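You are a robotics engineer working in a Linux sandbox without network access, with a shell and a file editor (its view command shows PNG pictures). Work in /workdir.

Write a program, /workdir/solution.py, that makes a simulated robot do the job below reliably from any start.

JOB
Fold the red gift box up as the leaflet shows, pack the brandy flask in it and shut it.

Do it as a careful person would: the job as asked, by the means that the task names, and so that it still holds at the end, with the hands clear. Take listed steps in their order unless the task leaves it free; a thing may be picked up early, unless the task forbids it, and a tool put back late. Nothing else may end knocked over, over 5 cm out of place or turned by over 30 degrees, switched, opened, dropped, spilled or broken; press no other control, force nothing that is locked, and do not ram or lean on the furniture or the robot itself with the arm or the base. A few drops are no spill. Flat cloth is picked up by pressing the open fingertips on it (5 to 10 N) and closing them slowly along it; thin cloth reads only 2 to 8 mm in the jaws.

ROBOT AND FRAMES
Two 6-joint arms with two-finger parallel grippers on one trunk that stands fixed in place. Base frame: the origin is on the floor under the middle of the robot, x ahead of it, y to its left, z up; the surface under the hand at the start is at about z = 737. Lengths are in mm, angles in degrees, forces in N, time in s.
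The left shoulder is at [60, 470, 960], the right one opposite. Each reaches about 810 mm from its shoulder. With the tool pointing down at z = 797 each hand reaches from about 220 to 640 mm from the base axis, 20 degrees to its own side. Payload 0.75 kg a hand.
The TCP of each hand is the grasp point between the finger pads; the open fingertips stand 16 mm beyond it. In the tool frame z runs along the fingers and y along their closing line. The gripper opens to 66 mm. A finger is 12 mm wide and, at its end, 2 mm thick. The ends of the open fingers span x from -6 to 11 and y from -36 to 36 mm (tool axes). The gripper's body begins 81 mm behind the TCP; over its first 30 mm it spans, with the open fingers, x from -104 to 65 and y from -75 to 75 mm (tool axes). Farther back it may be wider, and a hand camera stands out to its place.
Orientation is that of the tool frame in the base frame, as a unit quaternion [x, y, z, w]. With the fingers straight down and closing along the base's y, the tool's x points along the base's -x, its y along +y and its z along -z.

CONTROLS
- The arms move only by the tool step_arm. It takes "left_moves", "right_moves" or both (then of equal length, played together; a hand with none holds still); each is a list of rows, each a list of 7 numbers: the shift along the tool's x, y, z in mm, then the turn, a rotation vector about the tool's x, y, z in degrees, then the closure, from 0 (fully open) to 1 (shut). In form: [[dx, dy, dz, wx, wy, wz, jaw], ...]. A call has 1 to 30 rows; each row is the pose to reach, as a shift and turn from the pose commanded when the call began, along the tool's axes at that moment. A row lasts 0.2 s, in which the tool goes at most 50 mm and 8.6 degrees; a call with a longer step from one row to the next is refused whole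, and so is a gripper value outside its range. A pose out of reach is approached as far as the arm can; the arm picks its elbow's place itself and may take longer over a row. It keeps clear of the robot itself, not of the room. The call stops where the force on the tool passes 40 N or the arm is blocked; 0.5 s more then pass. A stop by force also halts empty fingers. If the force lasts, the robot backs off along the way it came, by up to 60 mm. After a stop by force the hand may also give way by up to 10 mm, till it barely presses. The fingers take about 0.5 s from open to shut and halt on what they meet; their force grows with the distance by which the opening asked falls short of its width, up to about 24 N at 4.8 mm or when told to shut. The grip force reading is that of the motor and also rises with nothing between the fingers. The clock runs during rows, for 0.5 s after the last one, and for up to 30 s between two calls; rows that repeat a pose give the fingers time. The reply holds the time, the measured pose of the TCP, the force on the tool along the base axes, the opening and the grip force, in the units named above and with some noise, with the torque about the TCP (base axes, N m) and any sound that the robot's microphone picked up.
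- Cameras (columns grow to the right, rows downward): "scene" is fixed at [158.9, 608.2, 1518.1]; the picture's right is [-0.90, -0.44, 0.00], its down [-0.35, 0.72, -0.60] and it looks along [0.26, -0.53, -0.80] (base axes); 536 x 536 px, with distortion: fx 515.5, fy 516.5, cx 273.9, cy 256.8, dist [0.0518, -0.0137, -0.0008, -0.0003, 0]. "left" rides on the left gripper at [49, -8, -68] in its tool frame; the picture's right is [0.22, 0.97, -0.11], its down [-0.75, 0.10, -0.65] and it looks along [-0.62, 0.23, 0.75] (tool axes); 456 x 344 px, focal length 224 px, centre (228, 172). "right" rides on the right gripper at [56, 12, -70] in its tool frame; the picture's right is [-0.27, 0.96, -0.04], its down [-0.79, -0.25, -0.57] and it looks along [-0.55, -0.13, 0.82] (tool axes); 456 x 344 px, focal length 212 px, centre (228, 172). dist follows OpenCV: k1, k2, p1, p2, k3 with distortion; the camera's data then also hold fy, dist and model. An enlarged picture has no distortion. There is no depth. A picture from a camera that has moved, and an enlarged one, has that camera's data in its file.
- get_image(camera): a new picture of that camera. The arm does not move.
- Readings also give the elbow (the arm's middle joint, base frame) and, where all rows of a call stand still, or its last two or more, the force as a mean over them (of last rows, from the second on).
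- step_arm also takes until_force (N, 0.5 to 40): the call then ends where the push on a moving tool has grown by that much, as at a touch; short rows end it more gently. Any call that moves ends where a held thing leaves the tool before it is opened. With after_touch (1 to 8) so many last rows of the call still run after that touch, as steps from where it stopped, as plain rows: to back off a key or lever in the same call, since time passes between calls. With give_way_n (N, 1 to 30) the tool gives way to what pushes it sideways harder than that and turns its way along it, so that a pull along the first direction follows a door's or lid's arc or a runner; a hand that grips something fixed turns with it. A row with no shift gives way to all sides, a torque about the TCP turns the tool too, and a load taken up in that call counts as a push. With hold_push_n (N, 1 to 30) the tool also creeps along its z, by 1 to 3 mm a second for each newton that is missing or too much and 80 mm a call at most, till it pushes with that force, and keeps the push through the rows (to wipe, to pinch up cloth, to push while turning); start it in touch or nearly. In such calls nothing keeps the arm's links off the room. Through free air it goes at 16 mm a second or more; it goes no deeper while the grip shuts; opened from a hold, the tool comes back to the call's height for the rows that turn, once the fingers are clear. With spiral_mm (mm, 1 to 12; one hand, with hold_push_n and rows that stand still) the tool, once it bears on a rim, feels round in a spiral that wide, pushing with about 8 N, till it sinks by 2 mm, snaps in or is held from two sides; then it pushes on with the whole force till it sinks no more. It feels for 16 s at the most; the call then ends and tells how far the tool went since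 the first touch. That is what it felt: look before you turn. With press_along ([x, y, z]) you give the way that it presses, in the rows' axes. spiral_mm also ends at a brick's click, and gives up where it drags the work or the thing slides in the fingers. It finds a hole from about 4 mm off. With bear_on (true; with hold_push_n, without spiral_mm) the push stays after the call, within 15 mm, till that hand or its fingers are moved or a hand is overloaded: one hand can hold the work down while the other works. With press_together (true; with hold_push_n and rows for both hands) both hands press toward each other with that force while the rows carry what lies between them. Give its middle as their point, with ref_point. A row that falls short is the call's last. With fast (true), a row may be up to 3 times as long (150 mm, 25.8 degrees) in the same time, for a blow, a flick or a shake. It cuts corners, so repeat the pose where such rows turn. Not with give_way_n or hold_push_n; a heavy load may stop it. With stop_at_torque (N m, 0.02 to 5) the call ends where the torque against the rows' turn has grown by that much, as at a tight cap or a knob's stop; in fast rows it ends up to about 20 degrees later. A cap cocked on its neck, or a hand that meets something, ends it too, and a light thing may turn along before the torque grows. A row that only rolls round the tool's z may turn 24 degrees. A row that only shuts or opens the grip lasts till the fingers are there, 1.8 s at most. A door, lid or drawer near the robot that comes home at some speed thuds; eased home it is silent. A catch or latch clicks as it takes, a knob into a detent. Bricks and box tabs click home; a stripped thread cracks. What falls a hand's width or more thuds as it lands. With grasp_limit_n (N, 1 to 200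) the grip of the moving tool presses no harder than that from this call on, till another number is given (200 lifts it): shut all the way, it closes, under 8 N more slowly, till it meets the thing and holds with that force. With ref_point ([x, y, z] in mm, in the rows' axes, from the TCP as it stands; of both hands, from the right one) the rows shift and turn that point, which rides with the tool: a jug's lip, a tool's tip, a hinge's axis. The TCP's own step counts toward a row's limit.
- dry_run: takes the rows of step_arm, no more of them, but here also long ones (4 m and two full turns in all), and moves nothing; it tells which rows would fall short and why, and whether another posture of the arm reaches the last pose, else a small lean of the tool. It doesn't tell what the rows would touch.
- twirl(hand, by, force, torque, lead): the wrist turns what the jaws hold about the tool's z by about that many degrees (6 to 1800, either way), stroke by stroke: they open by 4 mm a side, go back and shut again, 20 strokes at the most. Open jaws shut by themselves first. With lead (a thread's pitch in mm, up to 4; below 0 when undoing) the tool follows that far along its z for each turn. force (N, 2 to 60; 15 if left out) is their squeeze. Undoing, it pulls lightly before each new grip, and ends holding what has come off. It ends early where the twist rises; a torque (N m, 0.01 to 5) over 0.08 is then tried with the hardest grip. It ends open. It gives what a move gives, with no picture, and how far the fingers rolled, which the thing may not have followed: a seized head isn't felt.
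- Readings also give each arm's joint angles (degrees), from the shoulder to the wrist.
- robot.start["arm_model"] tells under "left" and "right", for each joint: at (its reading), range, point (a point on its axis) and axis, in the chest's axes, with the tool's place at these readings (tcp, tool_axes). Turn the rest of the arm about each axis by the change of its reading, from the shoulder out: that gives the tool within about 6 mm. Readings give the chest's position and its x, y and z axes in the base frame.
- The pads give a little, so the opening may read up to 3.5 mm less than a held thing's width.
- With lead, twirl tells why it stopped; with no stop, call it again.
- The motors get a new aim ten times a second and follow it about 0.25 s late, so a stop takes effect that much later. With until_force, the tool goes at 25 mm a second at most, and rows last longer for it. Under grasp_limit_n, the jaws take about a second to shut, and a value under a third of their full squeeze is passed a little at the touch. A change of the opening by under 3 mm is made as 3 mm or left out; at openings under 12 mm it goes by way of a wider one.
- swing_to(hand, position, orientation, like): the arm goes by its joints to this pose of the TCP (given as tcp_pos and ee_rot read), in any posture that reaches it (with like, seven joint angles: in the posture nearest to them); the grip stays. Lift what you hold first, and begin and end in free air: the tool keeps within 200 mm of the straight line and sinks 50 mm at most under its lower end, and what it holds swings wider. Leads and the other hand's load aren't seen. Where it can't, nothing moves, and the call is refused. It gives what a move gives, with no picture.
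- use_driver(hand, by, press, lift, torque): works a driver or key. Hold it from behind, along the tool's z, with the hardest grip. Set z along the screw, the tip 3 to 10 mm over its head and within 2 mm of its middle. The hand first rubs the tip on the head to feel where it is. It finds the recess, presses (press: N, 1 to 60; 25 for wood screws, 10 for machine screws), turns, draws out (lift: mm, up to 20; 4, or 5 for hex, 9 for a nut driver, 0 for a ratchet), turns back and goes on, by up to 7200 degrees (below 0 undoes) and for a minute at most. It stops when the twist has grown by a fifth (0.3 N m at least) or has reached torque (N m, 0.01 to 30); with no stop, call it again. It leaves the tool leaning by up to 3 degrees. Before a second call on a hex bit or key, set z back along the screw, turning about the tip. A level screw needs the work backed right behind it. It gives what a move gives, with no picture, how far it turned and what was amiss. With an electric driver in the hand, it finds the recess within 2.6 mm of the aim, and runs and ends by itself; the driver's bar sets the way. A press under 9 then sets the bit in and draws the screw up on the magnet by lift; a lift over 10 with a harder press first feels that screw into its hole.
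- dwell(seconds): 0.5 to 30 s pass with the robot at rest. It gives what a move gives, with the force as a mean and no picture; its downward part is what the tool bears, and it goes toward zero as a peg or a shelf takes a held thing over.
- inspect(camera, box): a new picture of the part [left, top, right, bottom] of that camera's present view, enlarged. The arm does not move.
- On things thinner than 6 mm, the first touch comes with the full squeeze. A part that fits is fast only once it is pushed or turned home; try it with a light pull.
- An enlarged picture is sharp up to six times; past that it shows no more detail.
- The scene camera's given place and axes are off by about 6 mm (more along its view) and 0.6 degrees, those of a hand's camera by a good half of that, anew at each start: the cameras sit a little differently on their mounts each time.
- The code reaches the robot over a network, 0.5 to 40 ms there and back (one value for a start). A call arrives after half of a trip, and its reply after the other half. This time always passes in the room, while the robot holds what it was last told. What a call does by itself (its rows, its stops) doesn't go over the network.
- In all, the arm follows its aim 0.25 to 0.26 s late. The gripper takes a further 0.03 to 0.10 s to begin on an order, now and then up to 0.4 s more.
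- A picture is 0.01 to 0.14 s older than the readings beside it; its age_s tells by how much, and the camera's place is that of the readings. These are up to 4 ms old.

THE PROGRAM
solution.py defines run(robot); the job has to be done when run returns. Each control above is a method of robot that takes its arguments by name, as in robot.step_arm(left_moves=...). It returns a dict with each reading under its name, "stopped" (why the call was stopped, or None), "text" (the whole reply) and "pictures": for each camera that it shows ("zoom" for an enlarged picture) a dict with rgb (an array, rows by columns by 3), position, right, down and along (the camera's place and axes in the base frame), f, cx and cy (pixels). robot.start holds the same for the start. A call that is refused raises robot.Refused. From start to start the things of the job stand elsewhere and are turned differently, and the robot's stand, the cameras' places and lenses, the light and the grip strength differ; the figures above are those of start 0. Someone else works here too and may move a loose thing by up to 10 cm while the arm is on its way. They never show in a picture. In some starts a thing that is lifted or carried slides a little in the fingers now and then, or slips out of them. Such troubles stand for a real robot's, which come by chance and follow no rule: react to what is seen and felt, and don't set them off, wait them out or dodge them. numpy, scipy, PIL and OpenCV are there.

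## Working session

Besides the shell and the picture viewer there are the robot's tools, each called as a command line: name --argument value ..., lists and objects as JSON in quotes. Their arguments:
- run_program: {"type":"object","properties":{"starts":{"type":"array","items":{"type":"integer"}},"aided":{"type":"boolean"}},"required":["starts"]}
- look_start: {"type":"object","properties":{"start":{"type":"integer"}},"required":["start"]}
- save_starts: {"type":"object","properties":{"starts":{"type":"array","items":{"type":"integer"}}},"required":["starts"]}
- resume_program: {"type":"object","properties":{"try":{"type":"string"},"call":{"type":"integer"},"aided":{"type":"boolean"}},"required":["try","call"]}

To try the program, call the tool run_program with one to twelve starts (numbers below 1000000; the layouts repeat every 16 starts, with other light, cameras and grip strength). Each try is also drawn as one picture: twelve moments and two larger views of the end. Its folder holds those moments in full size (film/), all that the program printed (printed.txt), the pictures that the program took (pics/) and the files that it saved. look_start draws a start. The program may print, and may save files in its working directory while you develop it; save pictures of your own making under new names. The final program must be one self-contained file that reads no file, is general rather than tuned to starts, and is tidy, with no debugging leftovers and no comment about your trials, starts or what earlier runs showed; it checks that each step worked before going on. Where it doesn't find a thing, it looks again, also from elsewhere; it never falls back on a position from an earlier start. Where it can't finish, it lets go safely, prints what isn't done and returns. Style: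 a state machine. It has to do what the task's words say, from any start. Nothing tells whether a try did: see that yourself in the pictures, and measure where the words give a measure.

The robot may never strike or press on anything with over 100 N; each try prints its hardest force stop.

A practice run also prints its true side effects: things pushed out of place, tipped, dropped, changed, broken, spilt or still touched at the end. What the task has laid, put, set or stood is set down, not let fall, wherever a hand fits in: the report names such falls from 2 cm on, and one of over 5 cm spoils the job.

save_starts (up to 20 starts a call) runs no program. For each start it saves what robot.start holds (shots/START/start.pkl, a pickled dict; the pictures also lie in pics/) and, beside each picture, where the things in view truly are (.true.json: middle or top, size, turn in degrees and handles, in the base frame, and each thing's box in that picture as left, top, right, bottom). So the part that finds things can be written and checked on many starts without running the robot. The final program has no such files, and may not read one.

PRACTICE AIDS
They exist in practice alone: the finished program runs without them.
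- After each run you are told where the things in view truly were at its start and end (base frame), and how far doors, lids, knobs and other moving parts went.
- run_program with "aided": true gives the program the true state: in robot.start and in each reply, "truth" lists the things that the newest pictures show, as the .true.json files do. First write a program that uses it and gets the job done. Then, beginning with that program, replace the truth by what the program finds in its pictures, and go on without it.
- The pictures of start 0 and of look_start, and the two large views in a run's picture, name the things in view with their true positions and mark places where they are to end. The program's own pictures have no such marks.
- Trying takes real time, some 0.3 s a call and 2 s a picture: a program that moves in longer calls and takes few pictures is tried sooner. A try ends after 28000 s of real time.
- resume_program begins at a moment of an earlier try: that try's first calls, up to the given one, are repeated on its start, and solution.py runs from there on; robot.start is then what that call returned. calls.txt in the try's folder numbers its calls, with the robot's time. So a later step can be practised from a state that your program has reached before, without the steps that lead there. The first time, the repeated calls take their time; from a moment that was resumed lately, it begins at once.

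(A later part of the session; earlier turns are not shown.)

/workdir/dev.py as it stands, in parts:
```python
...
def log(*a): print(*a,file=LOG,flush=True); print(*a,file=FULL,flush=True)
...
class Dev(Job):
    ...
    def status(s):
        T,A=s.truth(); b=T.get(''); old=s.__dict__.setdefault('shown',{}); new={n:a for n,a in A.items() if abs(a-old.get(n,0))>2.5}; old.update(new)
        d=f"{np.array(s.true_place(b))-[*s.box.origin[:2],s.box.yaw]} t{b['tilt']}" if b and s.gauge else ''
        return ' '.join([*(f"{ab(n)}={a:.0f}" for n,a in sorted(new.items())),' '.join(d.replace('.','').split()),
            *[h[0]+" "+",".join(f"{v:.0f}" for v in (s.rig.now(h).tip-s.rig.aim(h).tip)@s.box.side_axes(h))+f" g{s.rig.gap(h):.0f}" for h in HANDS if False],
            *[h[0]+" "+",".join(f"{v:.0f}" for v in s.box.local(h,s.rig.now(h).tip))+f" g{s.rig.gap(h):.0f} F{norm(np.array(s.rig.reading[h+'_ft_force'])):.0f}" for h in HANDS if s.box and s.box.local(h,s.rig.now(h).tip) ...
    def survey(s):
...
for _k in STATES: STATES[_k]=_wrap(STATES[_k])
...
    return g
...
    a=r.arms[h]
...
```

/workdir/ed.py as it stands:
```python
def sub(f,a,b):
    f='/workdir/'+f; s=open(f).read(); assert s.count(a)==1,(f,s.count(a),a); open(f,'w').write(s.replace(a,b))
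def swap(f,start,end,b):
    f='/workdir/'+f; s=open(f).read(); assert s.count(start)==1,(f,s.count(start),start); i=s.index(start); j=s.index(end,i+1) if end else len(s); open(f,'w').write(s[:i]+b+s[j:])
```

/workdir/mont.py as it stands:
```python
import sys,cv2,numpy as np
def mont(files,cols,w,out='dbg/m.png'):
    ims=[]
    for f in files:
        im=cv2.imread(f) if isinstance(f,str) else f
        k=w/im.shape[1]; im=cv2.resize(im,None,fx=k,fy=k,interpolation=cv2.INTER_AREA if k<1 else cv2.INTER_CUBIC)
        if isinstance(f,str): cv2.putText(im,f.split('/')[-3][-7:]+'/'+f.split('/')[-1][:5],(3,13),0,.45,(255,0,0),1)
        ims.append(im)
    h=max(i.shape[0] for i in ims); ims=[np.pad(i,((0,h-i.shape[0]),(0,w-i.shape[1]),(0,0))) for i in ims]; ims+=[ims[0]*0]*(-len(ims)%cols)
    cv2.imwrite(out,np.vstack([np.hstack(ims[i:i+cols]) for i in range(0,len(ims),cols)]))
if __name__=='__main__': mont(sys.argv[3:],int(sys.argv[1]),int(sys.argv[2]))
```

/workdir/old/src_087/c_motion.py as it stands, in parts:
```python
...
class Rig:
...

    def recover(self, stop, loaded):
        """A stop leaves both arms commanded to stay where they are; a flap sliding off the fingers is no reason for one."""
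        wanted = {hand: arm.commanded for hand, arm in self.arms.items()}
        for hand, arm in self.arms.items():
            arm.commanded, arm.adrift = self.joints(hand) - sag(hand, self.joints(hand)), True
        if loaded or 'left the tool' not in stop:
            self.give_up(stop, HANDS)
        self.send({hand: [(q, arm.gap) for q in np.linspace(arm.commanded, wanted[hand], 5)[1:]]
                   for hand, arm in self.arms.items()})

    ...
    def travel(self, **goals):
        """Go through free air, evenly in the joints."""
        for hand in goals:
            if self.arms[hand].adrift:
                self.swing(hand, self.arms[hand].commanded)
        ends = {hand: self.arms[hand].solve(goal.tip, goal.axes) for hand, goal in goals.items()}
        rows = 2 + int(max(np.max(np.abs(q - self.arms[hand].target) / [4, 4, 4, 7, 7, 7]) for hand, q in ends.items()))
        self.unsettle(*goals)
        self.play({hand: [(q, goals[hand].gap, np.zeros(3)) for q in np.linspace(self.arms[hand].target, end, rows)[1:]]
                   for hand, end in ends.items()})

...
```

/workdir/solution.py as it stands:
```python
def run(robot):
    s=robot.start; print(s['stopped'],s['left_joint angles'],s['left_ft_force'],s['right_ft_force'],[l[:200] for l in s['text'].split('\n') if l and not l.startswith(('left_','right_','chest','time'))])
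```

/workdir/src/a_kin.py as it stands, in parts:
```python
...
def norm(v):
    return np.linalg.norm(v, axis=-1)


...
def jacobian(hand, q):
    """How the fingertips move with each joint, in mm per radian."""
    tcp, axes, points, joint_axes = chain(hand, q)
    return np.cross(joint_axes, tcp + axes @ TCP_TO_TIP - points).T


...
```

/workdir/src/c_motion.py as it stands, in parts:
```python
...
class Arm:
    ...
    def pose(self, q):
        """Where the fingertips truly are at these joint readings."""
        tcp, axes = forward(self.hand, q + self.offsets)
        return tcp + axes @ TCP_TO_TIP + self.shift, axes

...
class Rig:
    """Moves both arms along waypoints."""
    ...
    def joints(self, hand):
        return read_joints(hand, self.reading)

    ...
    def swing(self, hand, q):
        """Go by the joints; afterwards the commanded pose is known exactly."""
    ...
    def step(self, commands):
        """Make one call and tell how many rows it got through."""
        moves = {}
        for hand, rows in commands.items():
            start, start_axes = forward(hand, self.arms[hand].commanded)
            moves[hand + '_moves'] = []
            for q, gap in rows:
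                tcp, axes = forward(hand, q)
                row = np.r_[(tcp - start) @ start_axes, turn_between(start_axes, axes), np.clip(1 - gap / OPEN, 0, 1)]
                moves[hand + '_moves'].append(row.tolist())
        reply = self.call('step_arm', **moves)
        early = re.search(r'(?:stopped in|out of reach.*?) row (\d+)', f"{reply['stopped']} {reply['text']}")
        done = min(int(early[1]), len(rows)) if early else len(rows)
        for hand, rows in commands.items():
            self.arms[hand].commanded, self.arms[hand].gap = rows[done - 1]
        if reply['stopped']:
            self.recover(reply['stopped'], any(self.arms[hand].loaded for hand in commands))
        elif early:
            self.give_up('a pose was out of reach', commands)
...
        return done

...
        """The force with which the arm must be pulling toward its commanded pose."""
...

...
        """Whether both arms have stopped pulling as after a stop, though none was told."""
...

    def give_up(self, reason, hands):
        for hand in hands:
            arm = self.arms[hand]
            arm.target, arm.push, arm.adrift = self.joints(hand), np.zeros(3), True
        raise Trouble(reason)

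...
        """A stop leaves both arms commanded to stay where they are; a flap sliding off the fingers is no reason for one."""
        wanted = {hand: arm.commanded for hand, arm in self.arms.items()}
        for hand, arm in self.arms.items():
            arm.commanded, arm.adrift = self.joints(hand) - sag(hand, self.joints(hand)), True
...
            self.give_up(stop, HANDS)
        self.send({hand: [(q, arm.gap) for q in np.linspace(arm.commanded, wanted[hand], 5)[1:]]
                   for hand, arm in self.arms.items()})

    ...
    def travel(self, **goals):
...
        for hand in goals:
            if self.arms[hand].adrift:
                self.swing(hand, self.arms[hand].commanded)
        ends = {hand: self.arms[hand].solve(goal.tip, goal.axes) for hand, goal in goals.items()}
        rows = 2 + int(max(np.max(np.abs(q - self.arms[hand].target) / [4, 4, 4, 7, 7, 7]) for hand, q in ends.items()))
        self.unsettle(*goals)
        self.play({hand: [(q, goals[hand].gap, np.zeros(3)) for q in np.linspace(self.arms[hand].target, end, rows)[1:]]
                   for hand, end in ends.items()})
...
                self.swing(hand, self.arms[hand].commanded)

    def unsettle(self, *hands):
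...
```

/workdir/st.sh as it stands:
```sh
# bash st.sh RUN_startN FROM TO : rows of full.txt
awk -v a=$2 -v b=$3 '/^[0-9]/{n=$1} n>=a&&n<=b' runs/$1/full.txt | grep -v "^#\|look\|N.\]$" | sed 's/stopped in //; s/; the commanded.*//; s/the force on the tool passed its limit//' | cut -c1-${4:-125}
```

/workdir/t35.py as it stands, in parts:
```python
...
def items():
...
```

```bash
cd /workdir && cat > e.py <<'E'
from ed import *
sub('src/c_motion.py',"""        if reply['stopped']:
            self.recover(reply['stopped'], any(self.arms[hand].loaded for hand in commands))
        elif early:
            self.give_up('a pose was out of reach', commands)
        return done
""","""        if reply['stopped']:
            self.recover(reply['stopped'], any(self.arms[hand].loaded for hand in commands))
        elif early:
            self.give_up('a pose was out of reach', commands)
        elif self.gone_slack():
            self.recover()
        return done

    def strain(self, hand):
        \"\"\"The force with which the arm must be pulling toward its commanded pose.\"\"\"
        q = self.joints(hand)
        torques = np.radians(self.arms[hand].commanded + sag(hand, q) - q) * SERVO_STIFFNESS
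        return norm(np.linalg.lstsq(jacobian(hand, q).T / 1000, torques, rcond=None)[0])

    def gone_slack(self):
        \"\"\"Whether both arms have stopped pulling as after a stop, though none was told.\"\"\"
        return all(norm(self.reading[hand + '_ft_force']) < 3.5 for hand in HANDS) and max(map(self.strain, HANDS)) > 9
""")
sub('src/c_motion.py',"def recover(self, stop, loaded):","def recover(self, stop=None, loaded=False):")
sub('src/c_motion.py',"if loaded or 'left the tool' not in stop:","if stop and (loaded or 'left the tool' not in stop):")
sub('src/c_motion.py',"""                   for hand, end in ends.items()})
""","""                   for hand, end in ends.items()})
        for hand, end in ends.items():
            if (np.abs(self.joints(hand) - end) > 2 * SERVO_FRICTION + .5).any():
                self.swing(hand, self.arms[hand].commanded)
""")
sub('src/c_motion.py','"""Go through free air, evenly in the joints."""','"""Go through free air, evenly in the joints; an arm that ends up astray is given its command anew."""')
sub('dev.py',"""F{norm(np.array(s.rig.reading[h+'_ft_force'])):.0f}" for""","""F{norm(np.array(s.rig.reading[h+'_ft_force'])):.0f}" for""")
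open('dev.py','a').write('''_slack=Rig.gone_slack; STRAIN=open('strain.txt','w')
def _logged_slack(r):
    g=_slack(r); print(r.robot.n,*[f"{norm(r.reading[h+'_ft_force']):.1f} {r.strain(h):.1f}" for h in HANDS],file=STRAIN,flush=True)
    if g: log('  SLACK',r.robot.n)
    return g
Rig.gone_slack=_logged_slack
_swing=Rig.swing
def _logged_swing(r,h,q):
    a=r.arms[h]
    if a.target is not None and not a.adrift: log('  ASTRAY',r.robot.n,h,np.round(r.joints(h)-a.target,1).tolist())
    _swing(r,h,q)
Rig.swing=_logged_swing
''')
E
python e.py
P=runs/087_start226/pics; python mont.py 6 230 $(ls $P/*zoom.png | awk -F/ '{split($4,a,"_"); if (a[1]>335) print}' | head -n 18); awk 'NR>=285&&NR<=375{printf "%s:%.1f%s ", $1, $2-p, ($4=="step_arm"?"":substr($4,1,2))} {p=$2}' runs/087_start226/calls.txt; echo; bash st.sh 089_start226 302 326 130
```

```text
285:6.5 286:1.1 287:1.4 288:1.6 289:1.8 290:2.7 291:3.1 292:6.5 293:1.3 294:1.8 295:1.2 296:1.5 297:2.5 298:2.3 299:2.1 300:4.2 301:1.0dw 302:0.0in 303:0.0in 304:3.5 305:2.1 306:0.7 307:0.7 308:0.7 309:3.4 310:4.5 311:1.7 312:1.5 313:3.4 314:4.9 315:3.1 316:1.0dw 317:0.0in 318:0.1in 319:6.6 320:2.6 321:3.5 322:1.7 323:0.7 324:0.9 325:0.8 326:1.7 327:4.5 328:1.0dw 329:0.0in 330:0.0in 331:4.5 332:1.7 333:6.1 334:6.4 335:0.7 336:3.5 337:0.8sw 338:3.5 339:0.7 340:1.3 341:3.8 342:0.7sw 343:3.7 344:5.4 345:1.0dw 346:0.0in 347:0.0in 348:3.4ge 349:0.1in 350:2.4 351:1.0dw 352:0.0in 353:0.0in 354:8.0 355:5.3 356:1.0dw 357:0.0in 358:0.0in 359:6.7 360:2.5 361:3.5 362:2.0 363:0.7 364:1.0 365:1.5 366:1.7 367:4.5 368:1.0dw 369:0.1in 370:0.0in 371:4.4 372:1.7 373:6.2 374:6.0 375:1.3 
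302 withdraw+5 [-1 0 0] t0 l -56,33,27 g2 F11 r -17,152,148 g40 F11
303 withdraw+5 [-1 0 0] t0 l -56,33,27 g2 F7 r -17,153,148 g40 F9
304 leave_front_wall+2 [-1 0 0] t0 l -56,32,27 g20 F3 r -17,153,148 g40 F9
305 withdraw+5 [-1 0 0] t0 l -81,141,147 g20 F9 r -17,153,148 g40 F8
311 ready+1 [-3 -2 -1] t0 r -60,175,173 g36 F7
312 ready+1 [-3 -2 -1] t0 r -55,166,156 g36 F7
313 take_front_wall+7 [-3 -2 -1] t0 r -55,35,27 g36 F5
314 take_front_wall+8 [-4 -1 0] t0 r -57,36,26 g2 F5
315 take_front_wall+11 [-5 0 0] t0 r -57,35,26 g2 F6
316 pinch+1 [-5 0 0] t0 r -58,35,26 g2 F6
317 take_front_wall+16 [-2 -0 1] t1 r -56,36,26 g2 F11
318 bear_on_front_wall+3 [-3 1 1] t0 r -55,35,26 g2 F16
323 ready+1 [-3 -1 -1] t0 l -16,200,116 g66 F5 r -56,35,26 g2 F14
324 kink_side+9 [-3 -1 -1] t0 l -17,196,41 g66 F7 r -56,35,26 g2 F15
325 kink_side+10 lo=62 [-3 -1 -1] t0 l -16,87,56 g66 F13 r -56,35,26 g2 F16
326 kink_side+12 li=10 lo=89 lt=70 lid=7 [-2 -1 -1] t0 l -18,8,86 g39 F11 r -55,35,25 g2 F14
```

View /workdir/dbg/m.png

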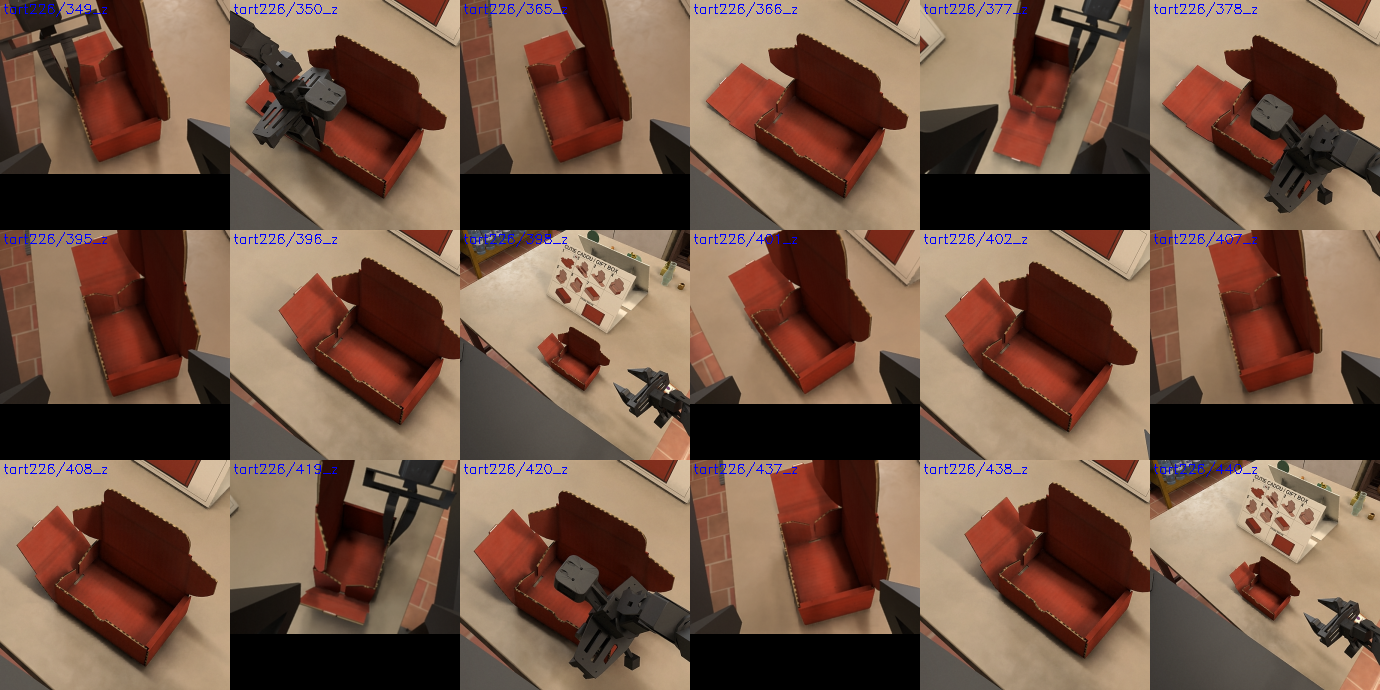

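```bash
cd /workdir && wc -l src/*.py && cat src/f_fold.py
```

```text
   195 src/a_kin.py
   161 src/b_model.py
   236 src/c_motion.py
   365 src/d_vision.py
   138 src/e_look.py
   453 src/f_fold.py
   155 src/g_plan.py
   351 src/h_job.py
  2054 total
# ---------------------------------------------------------------- folding

GRIP_X = 25.          # where along the side flaps the hands take the blank
STEEP = 18.           # the tilt at which a fingertip meets a flat flap's edge at its very bottom
TOUCHING = 1.5        # the height of a fingertip that stands on the table
SET_TIME = 6.         # how long a crease is held so that it keeps its fold


def lower_finger(axes, gap):
    """From the lower fingertip to the point between the fingertips."""
    return axes[:, 1] * np.sign(axes[2, 1]) * gap / 2


def raised(way, height):
    return way._replace(tip=way.tip + UP * height)


def backed(way, distance):
    return way._replace(tip=way.tip - way.axes[:, 2] * distance)


def between(first, second, like):
    """The point, axes and gap that put the two fingertips at these places, with axes near the given ones."""
    across = (second - first) / norm(second - first) * np.sign((second - first) @ like[:, 1])
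    flat = np.cross(across, like[:, 2])
    flat /= norm(flat)
    return (first + second) / 2, np.column_stack([flat, across, np.cross(flat, across)]), min(norm(second - first), OPEN)


def from_side(tilt):
    """The tool pointing in from its own side, with one finger over the other."""
    return tool(-90, tilt, 90)


class Folder(Looker):
    """The hands' work on the card, told for the left hand and mirrored for the right one."""

    def go(self, hand, ways, step=10):
        self.rig.go(hand, [self.box.way(hand, *way) for way in ways], step)

    def go_both(self, ways, step=10):
        self.rig.move(step, **{hand: [self.box.way(hand, *way) for way in ways] for hand in HANDS})

    def ready(self, hand, axes, gap, point=(0, 230, 130)):
        self.rig.travel(**{hand: self.box.way(hand, point, axes, gap)})

    def withdraw(self, hand, *shifts, gap=None):
        """Stop pushing, then back away by each shift in turn."""
        aim = self.rig.aim(hand)
        self.rig.unsettle(hand)
        tips = self.rig.now(hand).tip + np.cumsum([(0, 0, 0), *shifts], 0) @ self.box.side_axes(hand).T
        self.rig.go(hand, [Way(tip, aim.axes, aim.gap if gap is None else gap) for tip in tips], 15)

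    def lower_tip(self, hand):
        now = self.rig.now(hand)
        return self.box.local(hand, now.tip - lower_finger(now.axes, now.gap))

    def pinch(self, hand, *gaps):
        self.rig.grip(hand, *gaps, 0, 0)
        if not .7 < self.rig.gap(hand) < 9:
            raise Trouble(f'the card is not flat between the fingers of the {hand} hand')

    def press_down(self, hand, spot):
        """Pin the flat blank with both fingertips, braced against the other hand."""
        self.rig.travel(**{hand: backed(raised(spot, 50), 70)})
        self.rig.go(hand, [raised(spot, 11)], 15)
        self.rig.go(hand, [spot._replace(push=self.box.side_axes(hand) @ push) for push in ((0, 0, 0), (0, 0, -15), (0, -4, -15))], 4)

    def spatula(self, reach, height, tilt=55, inward=0., upward=0.):
        """The open hand with its lower fingertip `reach` beyond the crease of the flat inner wall."""
        l, _, h = self.box.halves
        axes = from_side(tilt)
        return [GRIP_X, l + h + 4 + reach, height] + lower_finger(axes, OPEN), axes, OPEN, (0, -inward, upward)

    def flap_grip(self, angle, gap=0., lift=0.):
        """The hand on the inner wall of a side flap that is bent up by the angle."""
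        l, _, h = self.box.halves
        axes = from_side(90 - angle)
        point = [GRIP_X, l + (h + 4) * cos(angle / 5) + 16 * cos(angle),
                 CARD / 2 + (h + 4) * sin(angle / 5) + 16 * sin(angle) + lift]
        return point + lower_finger(axes, max(gap - CARD, 0)), axes, gap

    def rolled_grip(self, roll, height):
        l, _, h = self.box.halves
        return (GRIP_X, l + h + 20, height), ry(roll) @ from_side(90), 0

    def touch_flap(self, hand):
        """Set the lower fingertip on the table and slide it up to the side flap's edge; tell the table's height."""
        edge = self.box.size[2]
        self.go(hand, [self.spatula(edge + 11, 8, STEEP)], 12)
        self.rig.settle(hand)
        self.go(hand, [self.spatula(edge + 9, 1, STEEP, 0, -down) for down in (0, 5)], 3)
        self.rig.arms[hand].correct_height(self.lower_tip(hand)[2] - TOUCHING)
        table = self.lower_tip(hand)[2]
        self.go(hand, [self.spatula(edge + beyond, table, STEEP, inward, -down)
                       for beyond, inward, down in ((7, 0, 2), (1, 2, 2), (0, 4, 5))], 3)
        return table

    def scoop(self, hand):
        """Bend a flat side flap up by its edge until it keeps enough of a set for the lower finger to slide under it."""
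        l, _, edge = self.box.halves

        def arc(angle, along, across=0., radius=edge):
            return self.spatula(radius * cos(angle), 2 + radius * sin(angle), STEEP,
                                along * cos(angle) + across * sin(angle), across * cos(angle) - along * sin(angle))

        for bend in (34, 42, 50, 50, None):
            table = self.touch_flap(hand)
            self.go(hand, [self.spatula(edge - tilt / 50, 2, tilt, 6, -5) for tilt in np.linspace(STEEP, 50, 13)], 3)
            _, y, z = self.lower_tip(hand)
            if y < l + 2 * edge - 2 and z < table + 2.8:
                return
            self.go(hand, [self.spatula(edge + 4, 6, 40)], 6)
            if bend:
                self.touch_flap(hand)
                self.go(hand, [arc(a, 7, min(2, a / 8)) for a in np.linspace(0, 34, 9)], 4)
                # a flap that props the fingertip would buckle at its inner crease under the full push
                propped = self.lower_tip(hand)[1] > l + 2 * edge - 6
                self.go(hand, [arc(38, 2.5, 1) if propped else arc(bend, 7, 2)] * 6, 4)
                self.go(hand, [arc(34, 0), arc(34, 0, 0, edge + 10)], 6)
        raise Trouble(f'the {hand} hand did not get under the side flap')

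    def pinch_flap(self, hand):
        edge = self.box.size[2]
        point, axes, gap, _ = self.spatula(edge + 10, 100)
        self.ready(hand, axes, gap, point)
        self.scoop(hand)
        self.go(hand, [self.spatula(edge - 12, 4.5), self.spatula(18, 7, 52), self.flap_grip(42, OPEN)], 4)
        self.go(hand, [self.flap_grip(42, gap) for gap in (50, 35, 20, 8, 0)])
        self.pinch(hand)

    def flap_release(self):
        edge = self.box.size[2]
        return ([self.flap_grip(42, gap) for gap in (12, 25, 40, 55, OPEN)]
                + [self.spatula(25, 5, 48), self.spatula(edge + 15, 5, 48), self.spatula(edge + 25, 80, 48)])

    def slide_blank(self, hand, places):
        self.rig.go(hand, [place.way(hand, *self.flap_grip(42, lift=6)) for place in places], 12)
        self.box = places[-1]
        self.go(hand, [self.flap_grip(42)] + self.flap_release())

    def roll_blank(self):
        """With a side flap in each hand, roll the blank so that the table folds its long walls."""
        def roll(*stages):
            self.go_both([self.rolled_grip(*stage) for stage in stages], 12)

        self.go_both([self.flap_grip(42 * (1 - t), lift=100 * t) for t in np.linspace(.1, 1, 10)], 12)
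        roll((0, 100), (-20, 100), (-45, 100), (-60, 88), (-70, 82), (-80, 76))
        self.rig.wait(SET_TIME)
        roll((-75, 110), (-45, 110), (0, 100), (30, 118), (60, 118), (90, 118), (120, 118), (150, 100), (180, 92))
        self.rig.wait(SET_TIME + 2)

    def lay_blank(self, place):
        """Roll the blank back from wherever it is, lay it at the place and let it go."""
        axes = self.rig.now('left').axes @ from_side(90).T
        roll = wrap(atan2(axes[0, 2], axes[0, 0]) - 50) + 50
        stages = [stage for stage in ((150, 100), (120, 118), (60, 118)) if stage[0] < roll] + [(0, 100)]
        self.go_both([self.rolled_grip(*stage) for stage in stages], 12)
        self.box = place
        self.go_both([self.flap_grip(42 * (1 - t), lift=100 * t) for t in np.linspace(1, 0, 11)], 12)
        self.go_both(self.flap_release())

    def wall_grip(self, angle, height, press=0., inset=54.):
        """The hand shut on the front wall, which stands at the angle."""
        l, w, _ = self.box.halves
        lean = ry(angle - 90)
        return [-w, l - inset, 0] + lean @ [0, 0, height], lean @ tool(-90, 30, 180), 0, (0, 0, -press)

    def take_front_wall(self, hand, place):
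        """Pinch the front wall, set it upright and draw the box by it to the place."""
        h, angle = self.box.size[2], np.clip(self.box.angles['front'], 40, 90)
        point, axes, _, _ = self.wall_grip(max(angle, 85), 4 + (h - 32) * sin(angle))
        point = point + [-.35 * h * cos(angle), 0, 0]
        gap, swerve = (OPEN, -10) if 'front' in self.loose else (36, 0)
        self.ready(hand, axes, gap, point + [0, 130, 130])
        self.go(hand, [(point + away, axes, gap) for away in ([0, 30, 75], [swerve, 0, 35], 0)], 15)
        self.rig.grip(hand, *np.arange(gap - 11, 12, -10), 0, 0)
        height = self.lower_tip(hand)[2] + 3
        upright = self.wall_grip(90, height)
        self.go(hand, [upright], 5)
        if self.rig.gap(hand) > 4:
            self.go(hand, [self.wall_grip(95, height - 3, 6), self.wall_grip(115, height - 1, 8), upright], 3)
        self.pinch(hand)
        self.box = place.folded({'front': 90})
        self.go(hand, [upright], 6)

    def bear_on_front_wall(self, hand, press, angle):
        """Press the box down by its pinched front wall, without drawing it along."""
        inset = self.box.halves[0] - self.box.local(hand, self.rig.aim(hand).tip)[1]
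        self.go(hand, [self.wall_grip(angle, self.lower_tip(hand)[2] - 2.5, push, inset) for push in (3, press)])

    def leave_front_wall(self, hand, gap):
        self.withdraw(hand)
        self.rig.grip(hand, 12, 20, gap, gap)
        self.withdraw(hand, (0, gap / 2, 50), (-25, 100, 70))

    def wipe_ear(self, hand, end):
        """Fold the front (end -1) or back (end 1) ear far in, so that it springs back to a right angle."""
        l, w, _ = self.box.halves
        axes, lean = tool(-97 if end < 0 else -73, 50, 90), cos(self.box.angles['front' if end < 0 else 'back'])

        def at(angle, push=0., away=(0, 0, 0)):
            inward, outward = 32 * sin(angle) - 7 * cos(angle), 32 * cos(angle) + 3 * sin(angle)
            point = np.add([w - inward, l - 3.1 + outward, 16 + lean * max(inward, 0)], away)
            return point * [end, 1, 1], axes, 0, (-end * push * cos(angle), -push * sin(angle), 0)

        overhang = 6 + 36 * lean
        self.ready(hand, axes, 0)
        self.go(hand, [at(-22, 0, (overhang, 50, 40)), at(-22, 0, (overhang, 0, 0))], 15)
        self.go(hand, [at(a, 1.2) for a in np.linspace(-10, 145 if end < 0 else 160, 17)], 6)
        self.rig.wait(SET_TIME)
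        self.go(hand, [at(a) for a in range(150, 59, -15)] + [at(60, 0, (0, 70, 70))], 8)

    def on_lid(self, lid, point):
        """A point given as (behind the lid, Y, from the lid's hinge), with the lid at that angle."""
        _, w, h = self.box.halves
        return [w, 0, h + CARD / 2] + ry(-lid) @ point

    def on_tuck(self, lid, tuck, point):
        return self.on_lid(lid, [0, 0, self.box.size[1] - 2.7] + ry(-tuck) @ point)

    def tuck_grip(self, lid, tuck, gap=0., push=0., out=0.):
        axes = ry(-lid - tuck) @ tool(-90, 65, 0)
        point = self.on_tuck(lid, tuck, [0, self.box.halves[0] - 34, 22])
        return point - out * axes[:, 2], axes, gap, ry(-lid) @ [push, 0, 0]

    def fold_tuck(self, hand):
        """Take the tuck by its corner, bend the lid back out of the flask's way and roll the tuck over."""
        start = self.box.angles['lid'], self.box.angles['tuck']
        point, axes, gap, _ = self.tuck_grip(*start, 45, out=100)
        self.ready(hand, axes, gap, point)
        self.go(hand, [self.tuck_grip(*start, gap)])
        self.pinch(hand, 30, 15)
        self.go(hand, [self.tuck_grip(*angles, push=3.5) for angles in np.linspace(start, (-60, 72), 7)[1:]]
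                + [self.tuck_grip(-60, a, push=4) for a in (90, 107, 124)], 6)
        self.rig.wait(SET_TIME)
        self.go(hand, [self.tuck_grip(-60, 100, push=2), self.tuck_grip(-50, 80, push=1), self.tuck_grip(-35, 72)], 6)
        self.rig.grip(hand, 12, 16, 16)
        self.go(hand, [self.tuck_grip(-35, 72, 16, out=100)])

    def twist_wing(self, hand):
        """Pinch a wing and turn it round its crease, which puts no load on the lid's hinge."""
        l, lid = self.box.halves[0], self.box.angles['lid']

        def at(angle, gap=0., out=0.):
            axes = ry(-lid) @ rz(angle) @ tool(-90, 56, 180)
            return self.on_lid(lid, [0, l - 10.8, 52] + rz(angle) @ [0, 19, 0]) - out * axes[:, 2], axes, gap

        start = self.box.angles[hand + ' wing']
        point, axes, gap = at(0, 40, 100)
        self.ready(hand, axes, gap, point)
        self.go(hand, [at(start, 40, 60), at(start, 40)])
        self.pinch(hand, 30, 15)
        self.go(hand, [at(a) for a in np.linspace(start, 104, 14)])
        self.rig.wait(SET_TIME)
        self.go(hand, [at(a) for a in (90, 75, 58)])
        self.rig.grip(hand, 12, 16, 16)
        self.go(hand, [at(58, 16, 60), at(30, 16, 60), at(0, 16, 60)])

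    def wing_guides(self, lid, out=0., inward=0.):
        """Both hands on the wings.  The left hand's spare finger is behind the lid, the right one's on the tuck."""
        l, w, h = self.box.halves
        behind, above = ry(-lid) @ tool(-120, 70, 0), ry(-lid) @ tool(-90, 56, 90) @ ry(.3 * lid)
        fork = self.on_lid(lid, [-9, l - 20 + out, 1.4 * w - lid / 8])
        prong = self.on_lid(lid, [7 - .6 * h, l - 31, 2 * w - 21 + lid / 20]) - 1.3 * out * above[:, 2]
        return {'left': self.box.way('left', fork, behind, 28, ry(-lid) @ [0, -inward, 0]),
                'right': self.box.way('right', prong, above, 50, ry(-lid) @ [0, -inward, -inward])}

    def tip_lid(self, step, *stages):
        self.rig.move(step, **{hand: [self.wing_guides(*stage)[hand] for stage in stages] for hand in HANDS})
        self.rig.settle(*HANDS)

    def guide_wings(self):
        """Press both wings in and tip the lid forward until they are between the side walls; the box may slide meanwhile."""
        start = min(self.box.angles['lid'], 20)
        self.rig.travel(**self.wing_guides(start, 85))
        self.tip_lid(10, (start, 35))
        self.glance()
        self.tip_lid(3, (start, 20), (start + 2, 10, .8), (start + 6, 0, 1.6))
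        for lid in (-5, 20, 38, 54):
            if lid > start + 10:
                self.glance({'lid': max(lid - 22, start), 'left wing': 100, 'right wing': 100})
                self.tip_lid(3, *((a, 0, 1.6) for a in np.linspace(max(lid - 22, start), lid, 4)[1:]))
        self.glance({'lid': 54})

    def set_lid(self):
        """With one fingertip on the left wall, bend the lid on until it stays far enough forward to keep the wings in."""
        l, w, h = self.box.halves

        def planted(lid, press=7.):
            lower = np.r_[self.on_lid(62, [-21, l - 8, 1.4 * w - 7])[:2], h + 6]
            upper = self.on_lid(lid, [3, l - 25, 1.4 * w - 7])
            return self.box.way('left', *between(lower, upper, ry(-60) @ tool(-120, 70, 0)), (0, 0, -press))

        self.rig.unsettle(*HANDS)
        self.rig.move(3, left=[planted(61, 0), planted(64), planted(70), planted(77)],
                      right=[self.wing_guides(56, out)['right'] for out in (5, 10, 24, 45)])
        self.withdraw('right', (0, 40, 30))
        self.rig.settle('left')
        self.rig.wait(SET_TIME)
        self.withdraw('left', (8, 3, 16))
        self.withdraw('left', (4, 20, 14), (3, 55, 40), gap=36)

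    def backstop(self, away=(0, 0, 0), press=0.):
        return np.add([self.box.halves[1] + 1, 15, 2], away), tool(-115, 49, 90), 0, (0, 0, -press)

    def back_up(self, hand):
        """Stand the closed fingers behind the middle of the back wall, so that the box cannot slide away."""
        point, axes, gap, _ = self.backstop((20, self.box.halves[0] + 50, 70))
        self.ready(hand, axes, gap, point)
        self.go(hand, [self.backstop((16, 10, 14))], 15)
        self.rig.settle(hand)
        self.go(hand, [self.backstop((8, 0, 5)), self.backstop((0, 0, 3)), self.backstop(press=9)], 3)

    def lid_fork(self, front, rear, push):
        """The hand over the lid, given by its two fingertips."""
        across = rear - front
        axes = ry(-atan2(across[2], across[0])) @ tool(-90, 15, 180)
        return (front + rear) / 2 + [0, -10, 0] - 6 * axes[:, 0], axes, norm(across), push

    def astride(self, lid, along=0., down=0., out=0., depth=1.):
        """One fingertip on the tuck and one on the lid, pushing along the lid and down on it."""
        _, width, h = self.box.size
        tips = self.on_tuck(lid, 116, [1.5, 0, depth * (h - 20)]), self.on_lid(lid, [2.5, 0, width + 24 - 1.35 * h])
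        return self.lid_fork(*(tips + ry(-lid) @ [out / 10, 0, out]), ry(-lid) @ [-down, 0, -along])

    def insert_tuck(self, hand):
        """Slide the fork over the fold between lid and tuck, and carry it down until the tuck is behind the front wall."""
        start, astride = self.box.angles['lid'], self.astride
        self.go(hand, [astride(start, out=60)], 15)
        self.rig.settle(hand)
        self.go(hand, [astride(start, out=24), astride(start, 3, out=16), astride(start, 4.5)], 3)
        for lid in (58, 64, 70, 76):
            self.rig.settle(hand)
            self.go(hand, [astride(lid - 5, 4, 2.2), astride(lid, 4, 2.2)], 5)
        self.rig.unsettle(hand)
        self.go(hand, [astride(76, 1, 2.5), astride(78, 1, 2.5, depth=.25)], 2)

    def press_lid(self, hand):
        def pressing(lid, push, above=0.):
            rear = self.on_lid(lid, [2.5 + above, 0, self.box.size[1] - self.box.size[2] + 16.3])
            return self.lid_fork(rear + [-50, 0, 4], rear, (0, 0, -push))

        if self.lower_tip(hand)[2] > 120:
            self.go(hand, [pressing(80, 0, 45)])
        self.go(hand, [pressing(80, 3)], 3)
        self.go(hand, [pressing(90, 5), pressing(90, 10)], 3)
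        self.rig.wait(SET_TIME)
        self.withdraw(hand, (-5, 10, 40), (0, 120, 60))

    def fork(self, inner, outer, push=(0, 0)):
        """The hand over a side wall, leaning away from the lid, given by its fingertips as (beyond the wall, height)."""
        l, w, _ = self.box.halves
        inner, outer = np.array(inner, float), np.array(outer, float)
        across, middle = outer - inner, (outer + inner) / 2
        tilt = atan2(-across[1], across[0])
        axes = ry(-29 + .62 * tilt) @ tool(-90, tilt, 90)
        return (45 - w - tilt / 6, l + middle[0], middle[1]), axes, norm(across), (0, *push)

    def spade(self, y, z, push=(0, 0), gap=OPEN):
        """The hand at a side flap, given by its lower fingertip as (beyond the wall, height)."""
        axes = tool(-90 + min(10, z / 3), 55, 90)
        return [-18, self.box.halves[0] + y, z] + lower_finger(axes, gap), axes, gap, (0, *push)

    def under_side(self, angle, radius, gap=OPEN):
        return self.spade(radius * cos(angle) + 2 * sin(angle), 2 + radius * sin(angle), (-2.7 * sin(angle), 2.7 * cos(angle)), gap)

    def kink_side(self, hand):
        """Stand the side flap up, then fold it like a knee so that the crease at the wall's top keeps a deep set."""
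        h, at = self.box.size[2], self.spade

        def edge(y, z, push):
            return at(y * h - 17, h + z, push, 40)

        point, axes, gap, _ = at(2 * h + 20, 90)
        self.ready(hand, axes, gap, point)
        self.go(hand, [at(2 * h + 16, 14)], 15)
        self.go(hand, [at(2 * h + 10, 3), at(2 * h, 3), at(2 * h - 12, 7, (0, 2)), at(38, 7, (0, 2))]
                + [self.under_side(a, 32) for a in (15, 30, 45, 60)], 5)
        self.go(hand, [at(18, h + 5, (-2, 0)), at(0, h + 28, (-2, 0)), at(-30, h + 22, (-2, -1)), at(-h, h + 14, (-1, -2)),
                       edge(-1.04, 15, (-1, -2)), edge(-.45, 25, (0, -2)), edge(.05, 26, (.5, -2)), edge(.45, 15, (1, -3)),
                       edge(.55, -2, (1, -4)), edge(.27, -13, (1.5, -5))], 5)
        self.rig.wait(SET_TIME)
        self.go(hand, [edge(.3, 13, (0, 0)), at(0, 2 * h), at(2 * h, 2 * h)], 8)

    def raise_side(self, hand):
        """Lift the kinked flap from outside, the upper fingertip on its inner wall and the lower one under its outer wall."""
        h = self.box.size[2]
        gap, start = .85 * h, max(self.box.angles[hand + ' outer'] - 15, 5)
        low = 2 + (h - 14) * sin(start)
        point, axes, _, _ = self.spade(2 * h, 2 * h, gap=gap)
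        self.ready(hand, axes, gap, point)
        self.go(hand, [self.spade(2 * h, low + 12, gap=gap)], 12)
        self.go(hand, [self.spade(1.4 * h, low + 6, gap=gap), self.spade(h + 8, low + 2, (-2, -1), gap),
                       self.spade(h - 6, low + 2, (-2.5, -1), gap)], 4)
        self.go(hand, [self.under_side(a, h - 14, gap) for a in np.linspace(start + 20, 75, 4)]
                + [self.spade(3, h - 10, (-2.5, 0), gap)], 4)

    def straddle_side(self, hand):
        """Come down over a side wall that stands but is not latched."""
        h = self.box.size[2]
        point, axes, gap, _ = self.fork((-35, h + 16), (11, h - 10))
        self.ready(hand, axes, gap, np.add(point, (-10, 50, 80)))
        self.go(hand, [(point, axes, gap)])

    def roll_side(self, hand):
        """Roll the inner wall over the ears, the outer finger keeping the outer wall upright."""
        h = self.box.size[2]
        self.go(hand, [self.fork((-33, h + 12), (3, h - 10), (-2, 0))], 5)
        self.go(hand, [self.fork((-33, h + 2), (5, h - 14), (0, -2)), self.fork((-33, h - 15), (5, h - 25), (1, -3)),
                       self.fork((-30, h - 31), (5, h - 33), (1, -3))], 5)

    def clamp(self, sway=0., press=0., gap=.01, lift=0.):
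        """The hand round a rolled side wall."""
        height = self.box.size[2] - 33 + lift
        return self.fork((sway - 3 - gap / 2, height), (sway - 3 + gap / 2, height), (0, -press))

    def knead_side(self, hand):
        """Rock the double wall in a firm grip, which draws the ears home."""
        self.rig.grip(hand, 12, 12, 16, 16, 20, 20, 26, 26, 0, 0, 0, 0)
        self.go(hand, [self.clamp(sway, 20) for sway in (8, -8, 8, -8, 0)] + [self.clamp()], 5)

    def stroke_side(self, hand):
        """Slide down the double wall in a light grip, which takes the inner wall along."""
        light = 2.5 * CARD
        self.rig.grip(hand, 12, 12, 16, 16)
        self.go(hand, [self.clamp(gap=16, lift=11)], 5)
        self.rig.grip(hand, light, light, light)
        self.go(hand, [self.clamp(0, 10, light), self.clamp(0, 0, light)], 3)

    def latch_side(self, hand):
        """Work the double wall until its tab drops into the slot."""
        self.rig.grip(hand, 30, 24, 18, *[12] * 10, 0, 0, 0)
        self.go(hand, [self.clamp(0, 3)], 3)
        for _ in range(8):
            self.knead_side(hand)
            if self.rig.gap(hand) < 13:
                self.stroke_side(hand)
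            if 'click' in self.rig.heard or not 5 < self.rig.gap(hand) < 30:
                break
        self.rig.grip(hand, 12, 12, 16, 16, 20, 20, *[self.rig.gap(hand) + 21] * 2)
        self.withdraw(hand, (-15, 0, 50), (-10, 30, 30))

    def press_home(self, hand):
        l, _, h = self.box.halves
        axes = ry(-8) @ tool(-90, 3, 0)
        self.ready(hand, axes, 40, (-20, l + 70, h + 90))
        self.go(hand, [((-8, l - 6, h + 15), axes, 40)], 15)
        self.rig.settle(hand)
        self.go(hand, [((-8, l - 6, h + 5), axes, 40), ((-8, l - 6, h + 5), axes, 40, (0, 0, -21))], 4)
        self.withdraw(hand, (0, 0, 25), (-10, 70, 60))
```

```bash
cd /workdir && cat exp_probe.py; echo ------; cat exp_anchor.py; echo ------; cat mk.py; echo -----; cat lg.sh st.sh; ls
```

```text
def _first(s):
    for c in ('scene','left','right'):
        T,A=s.truth(); s.known={**s.known,**A}
        p=s.rig.now(c).tip+BLOCK_GRID*45 if c in HANDS else min((s.rig.now(h).tip for h in HANDS),key=lambda t:t[2])+BLOCK_GRID*[140,140,60]
        s.picture(c,p); T,A=s.truth()
        if '' in T: s.box=s.box.moved(*s.true_place(T['']))
        log(c,s.box.origin,round(s.box.yaw),{ab(k):round(v) for k,v in A.items() if abs(v)>.5})
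    log(s.status(),[(h,np.round(s.lower_tip(h),1).tolist(),s.rig.reading[h+'_ft_force']) for h in HANDS]); s.state=None
Dev.advance=_first
------
def _first(s):
    Dev.advance=Job.advance
    for h in HANDS: s.rig.arms[h].gap=OPEN; s.rig.swing(h,RESTING[h])
    s.look('left'); log('box',s.box.origin,s.box.yaw,[(h,s.scoop_ease(s.box,h)) for h in HANDS]); Job.advance(s)
Dev.advance=_first
------
"""python mk.py -> final build;  python mk.py dev [truth] [stop=STATE] [RUN_startN:CALL]"""
import sys,glob,base64
A=sys.argv[1:]; D=([a[4:] for a in A if a.startswith('src=')]+['src'])[0]; s=''.join(open(f).read() for f in sorted(glob.glob(D+'/*.py')))
if A:
    r=None; stop='-'; mt=3
    for a in A:
        if a.startswith('stop='): stop=a[5:]
        elif a.startswith('max='): mt=int(a[4:])
        elif ':' in a: d,n=a.split(':'); r=base64.b64encode(open(f'runs/{d}/mark_{n}.pkl','rb').read()).decode()
    s+=open('dev.py').read()+open('exp.py').read()+f'SNAP={"snap" in A}\nMAXT={mt}\nRESUME={r!r}\nSTOP={stop!r}\nUSE_TRUTH={"truth" in A}\n'
open('solution.py','w').write(s.rstrip()+'\n')
-----
n=$(ls -d runs/* | tail -1 | cut -c6-8); for d in runs/${1:-$n}_start${2:-*}; do echo "== $d"; grep -v "left the tool\|N'\]$" $d/log.txt | sed 's/stops so far: [0-9]*, the hardest at//; s/(the readings are.*//; s/the force on the tool passed its limit//' | cut -c1-170 | awk '/^#/{printf "%s %s; ", $1, $NF; next} {print}'; echo; done
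# bash st.sh RUN_startN FROM TO : rows of full.txt
awk -v a=$2 -v b=$3 '/^[0-9]/{n=$1} n>=a&&n<=b' runs/$1/full.txt | grep -v "^#\|look\|N.\]$" | sed 's/stopped in //; s/; the commanded.*//; s/the force on the tool passed its limit//' | cut -c1-${4:-125}
data.txt
dbg
design.py
dev.py
e.py
ed.py
exp.py
exp_anchor.py
exp_probe.py
fake.py
fake_extra.py
fk.sh
fric.txt
kin.py
lg.sh
lib.py
log.txt
mk.py
model.py
mont.py
old
pics
runs
sh.py
sheet.png
shots
show.sh
solution.py
src
st.sh
start0
t10.py
t11.py
t12.py
t13.py
t14.py
t15.py
t16.py
t17.py
t18.py
t19.py
t20.py
t21.py
t22.py
t23.py
t24.py
t25.py
t26.py
t27.py
t28.py
t29.py
t3.py
t30.py
t31.py
t32.py
t33.py
t34.py
t35.py
t36.py
t37.py
t38.py
t4.py
t9.py
vis0.py
```

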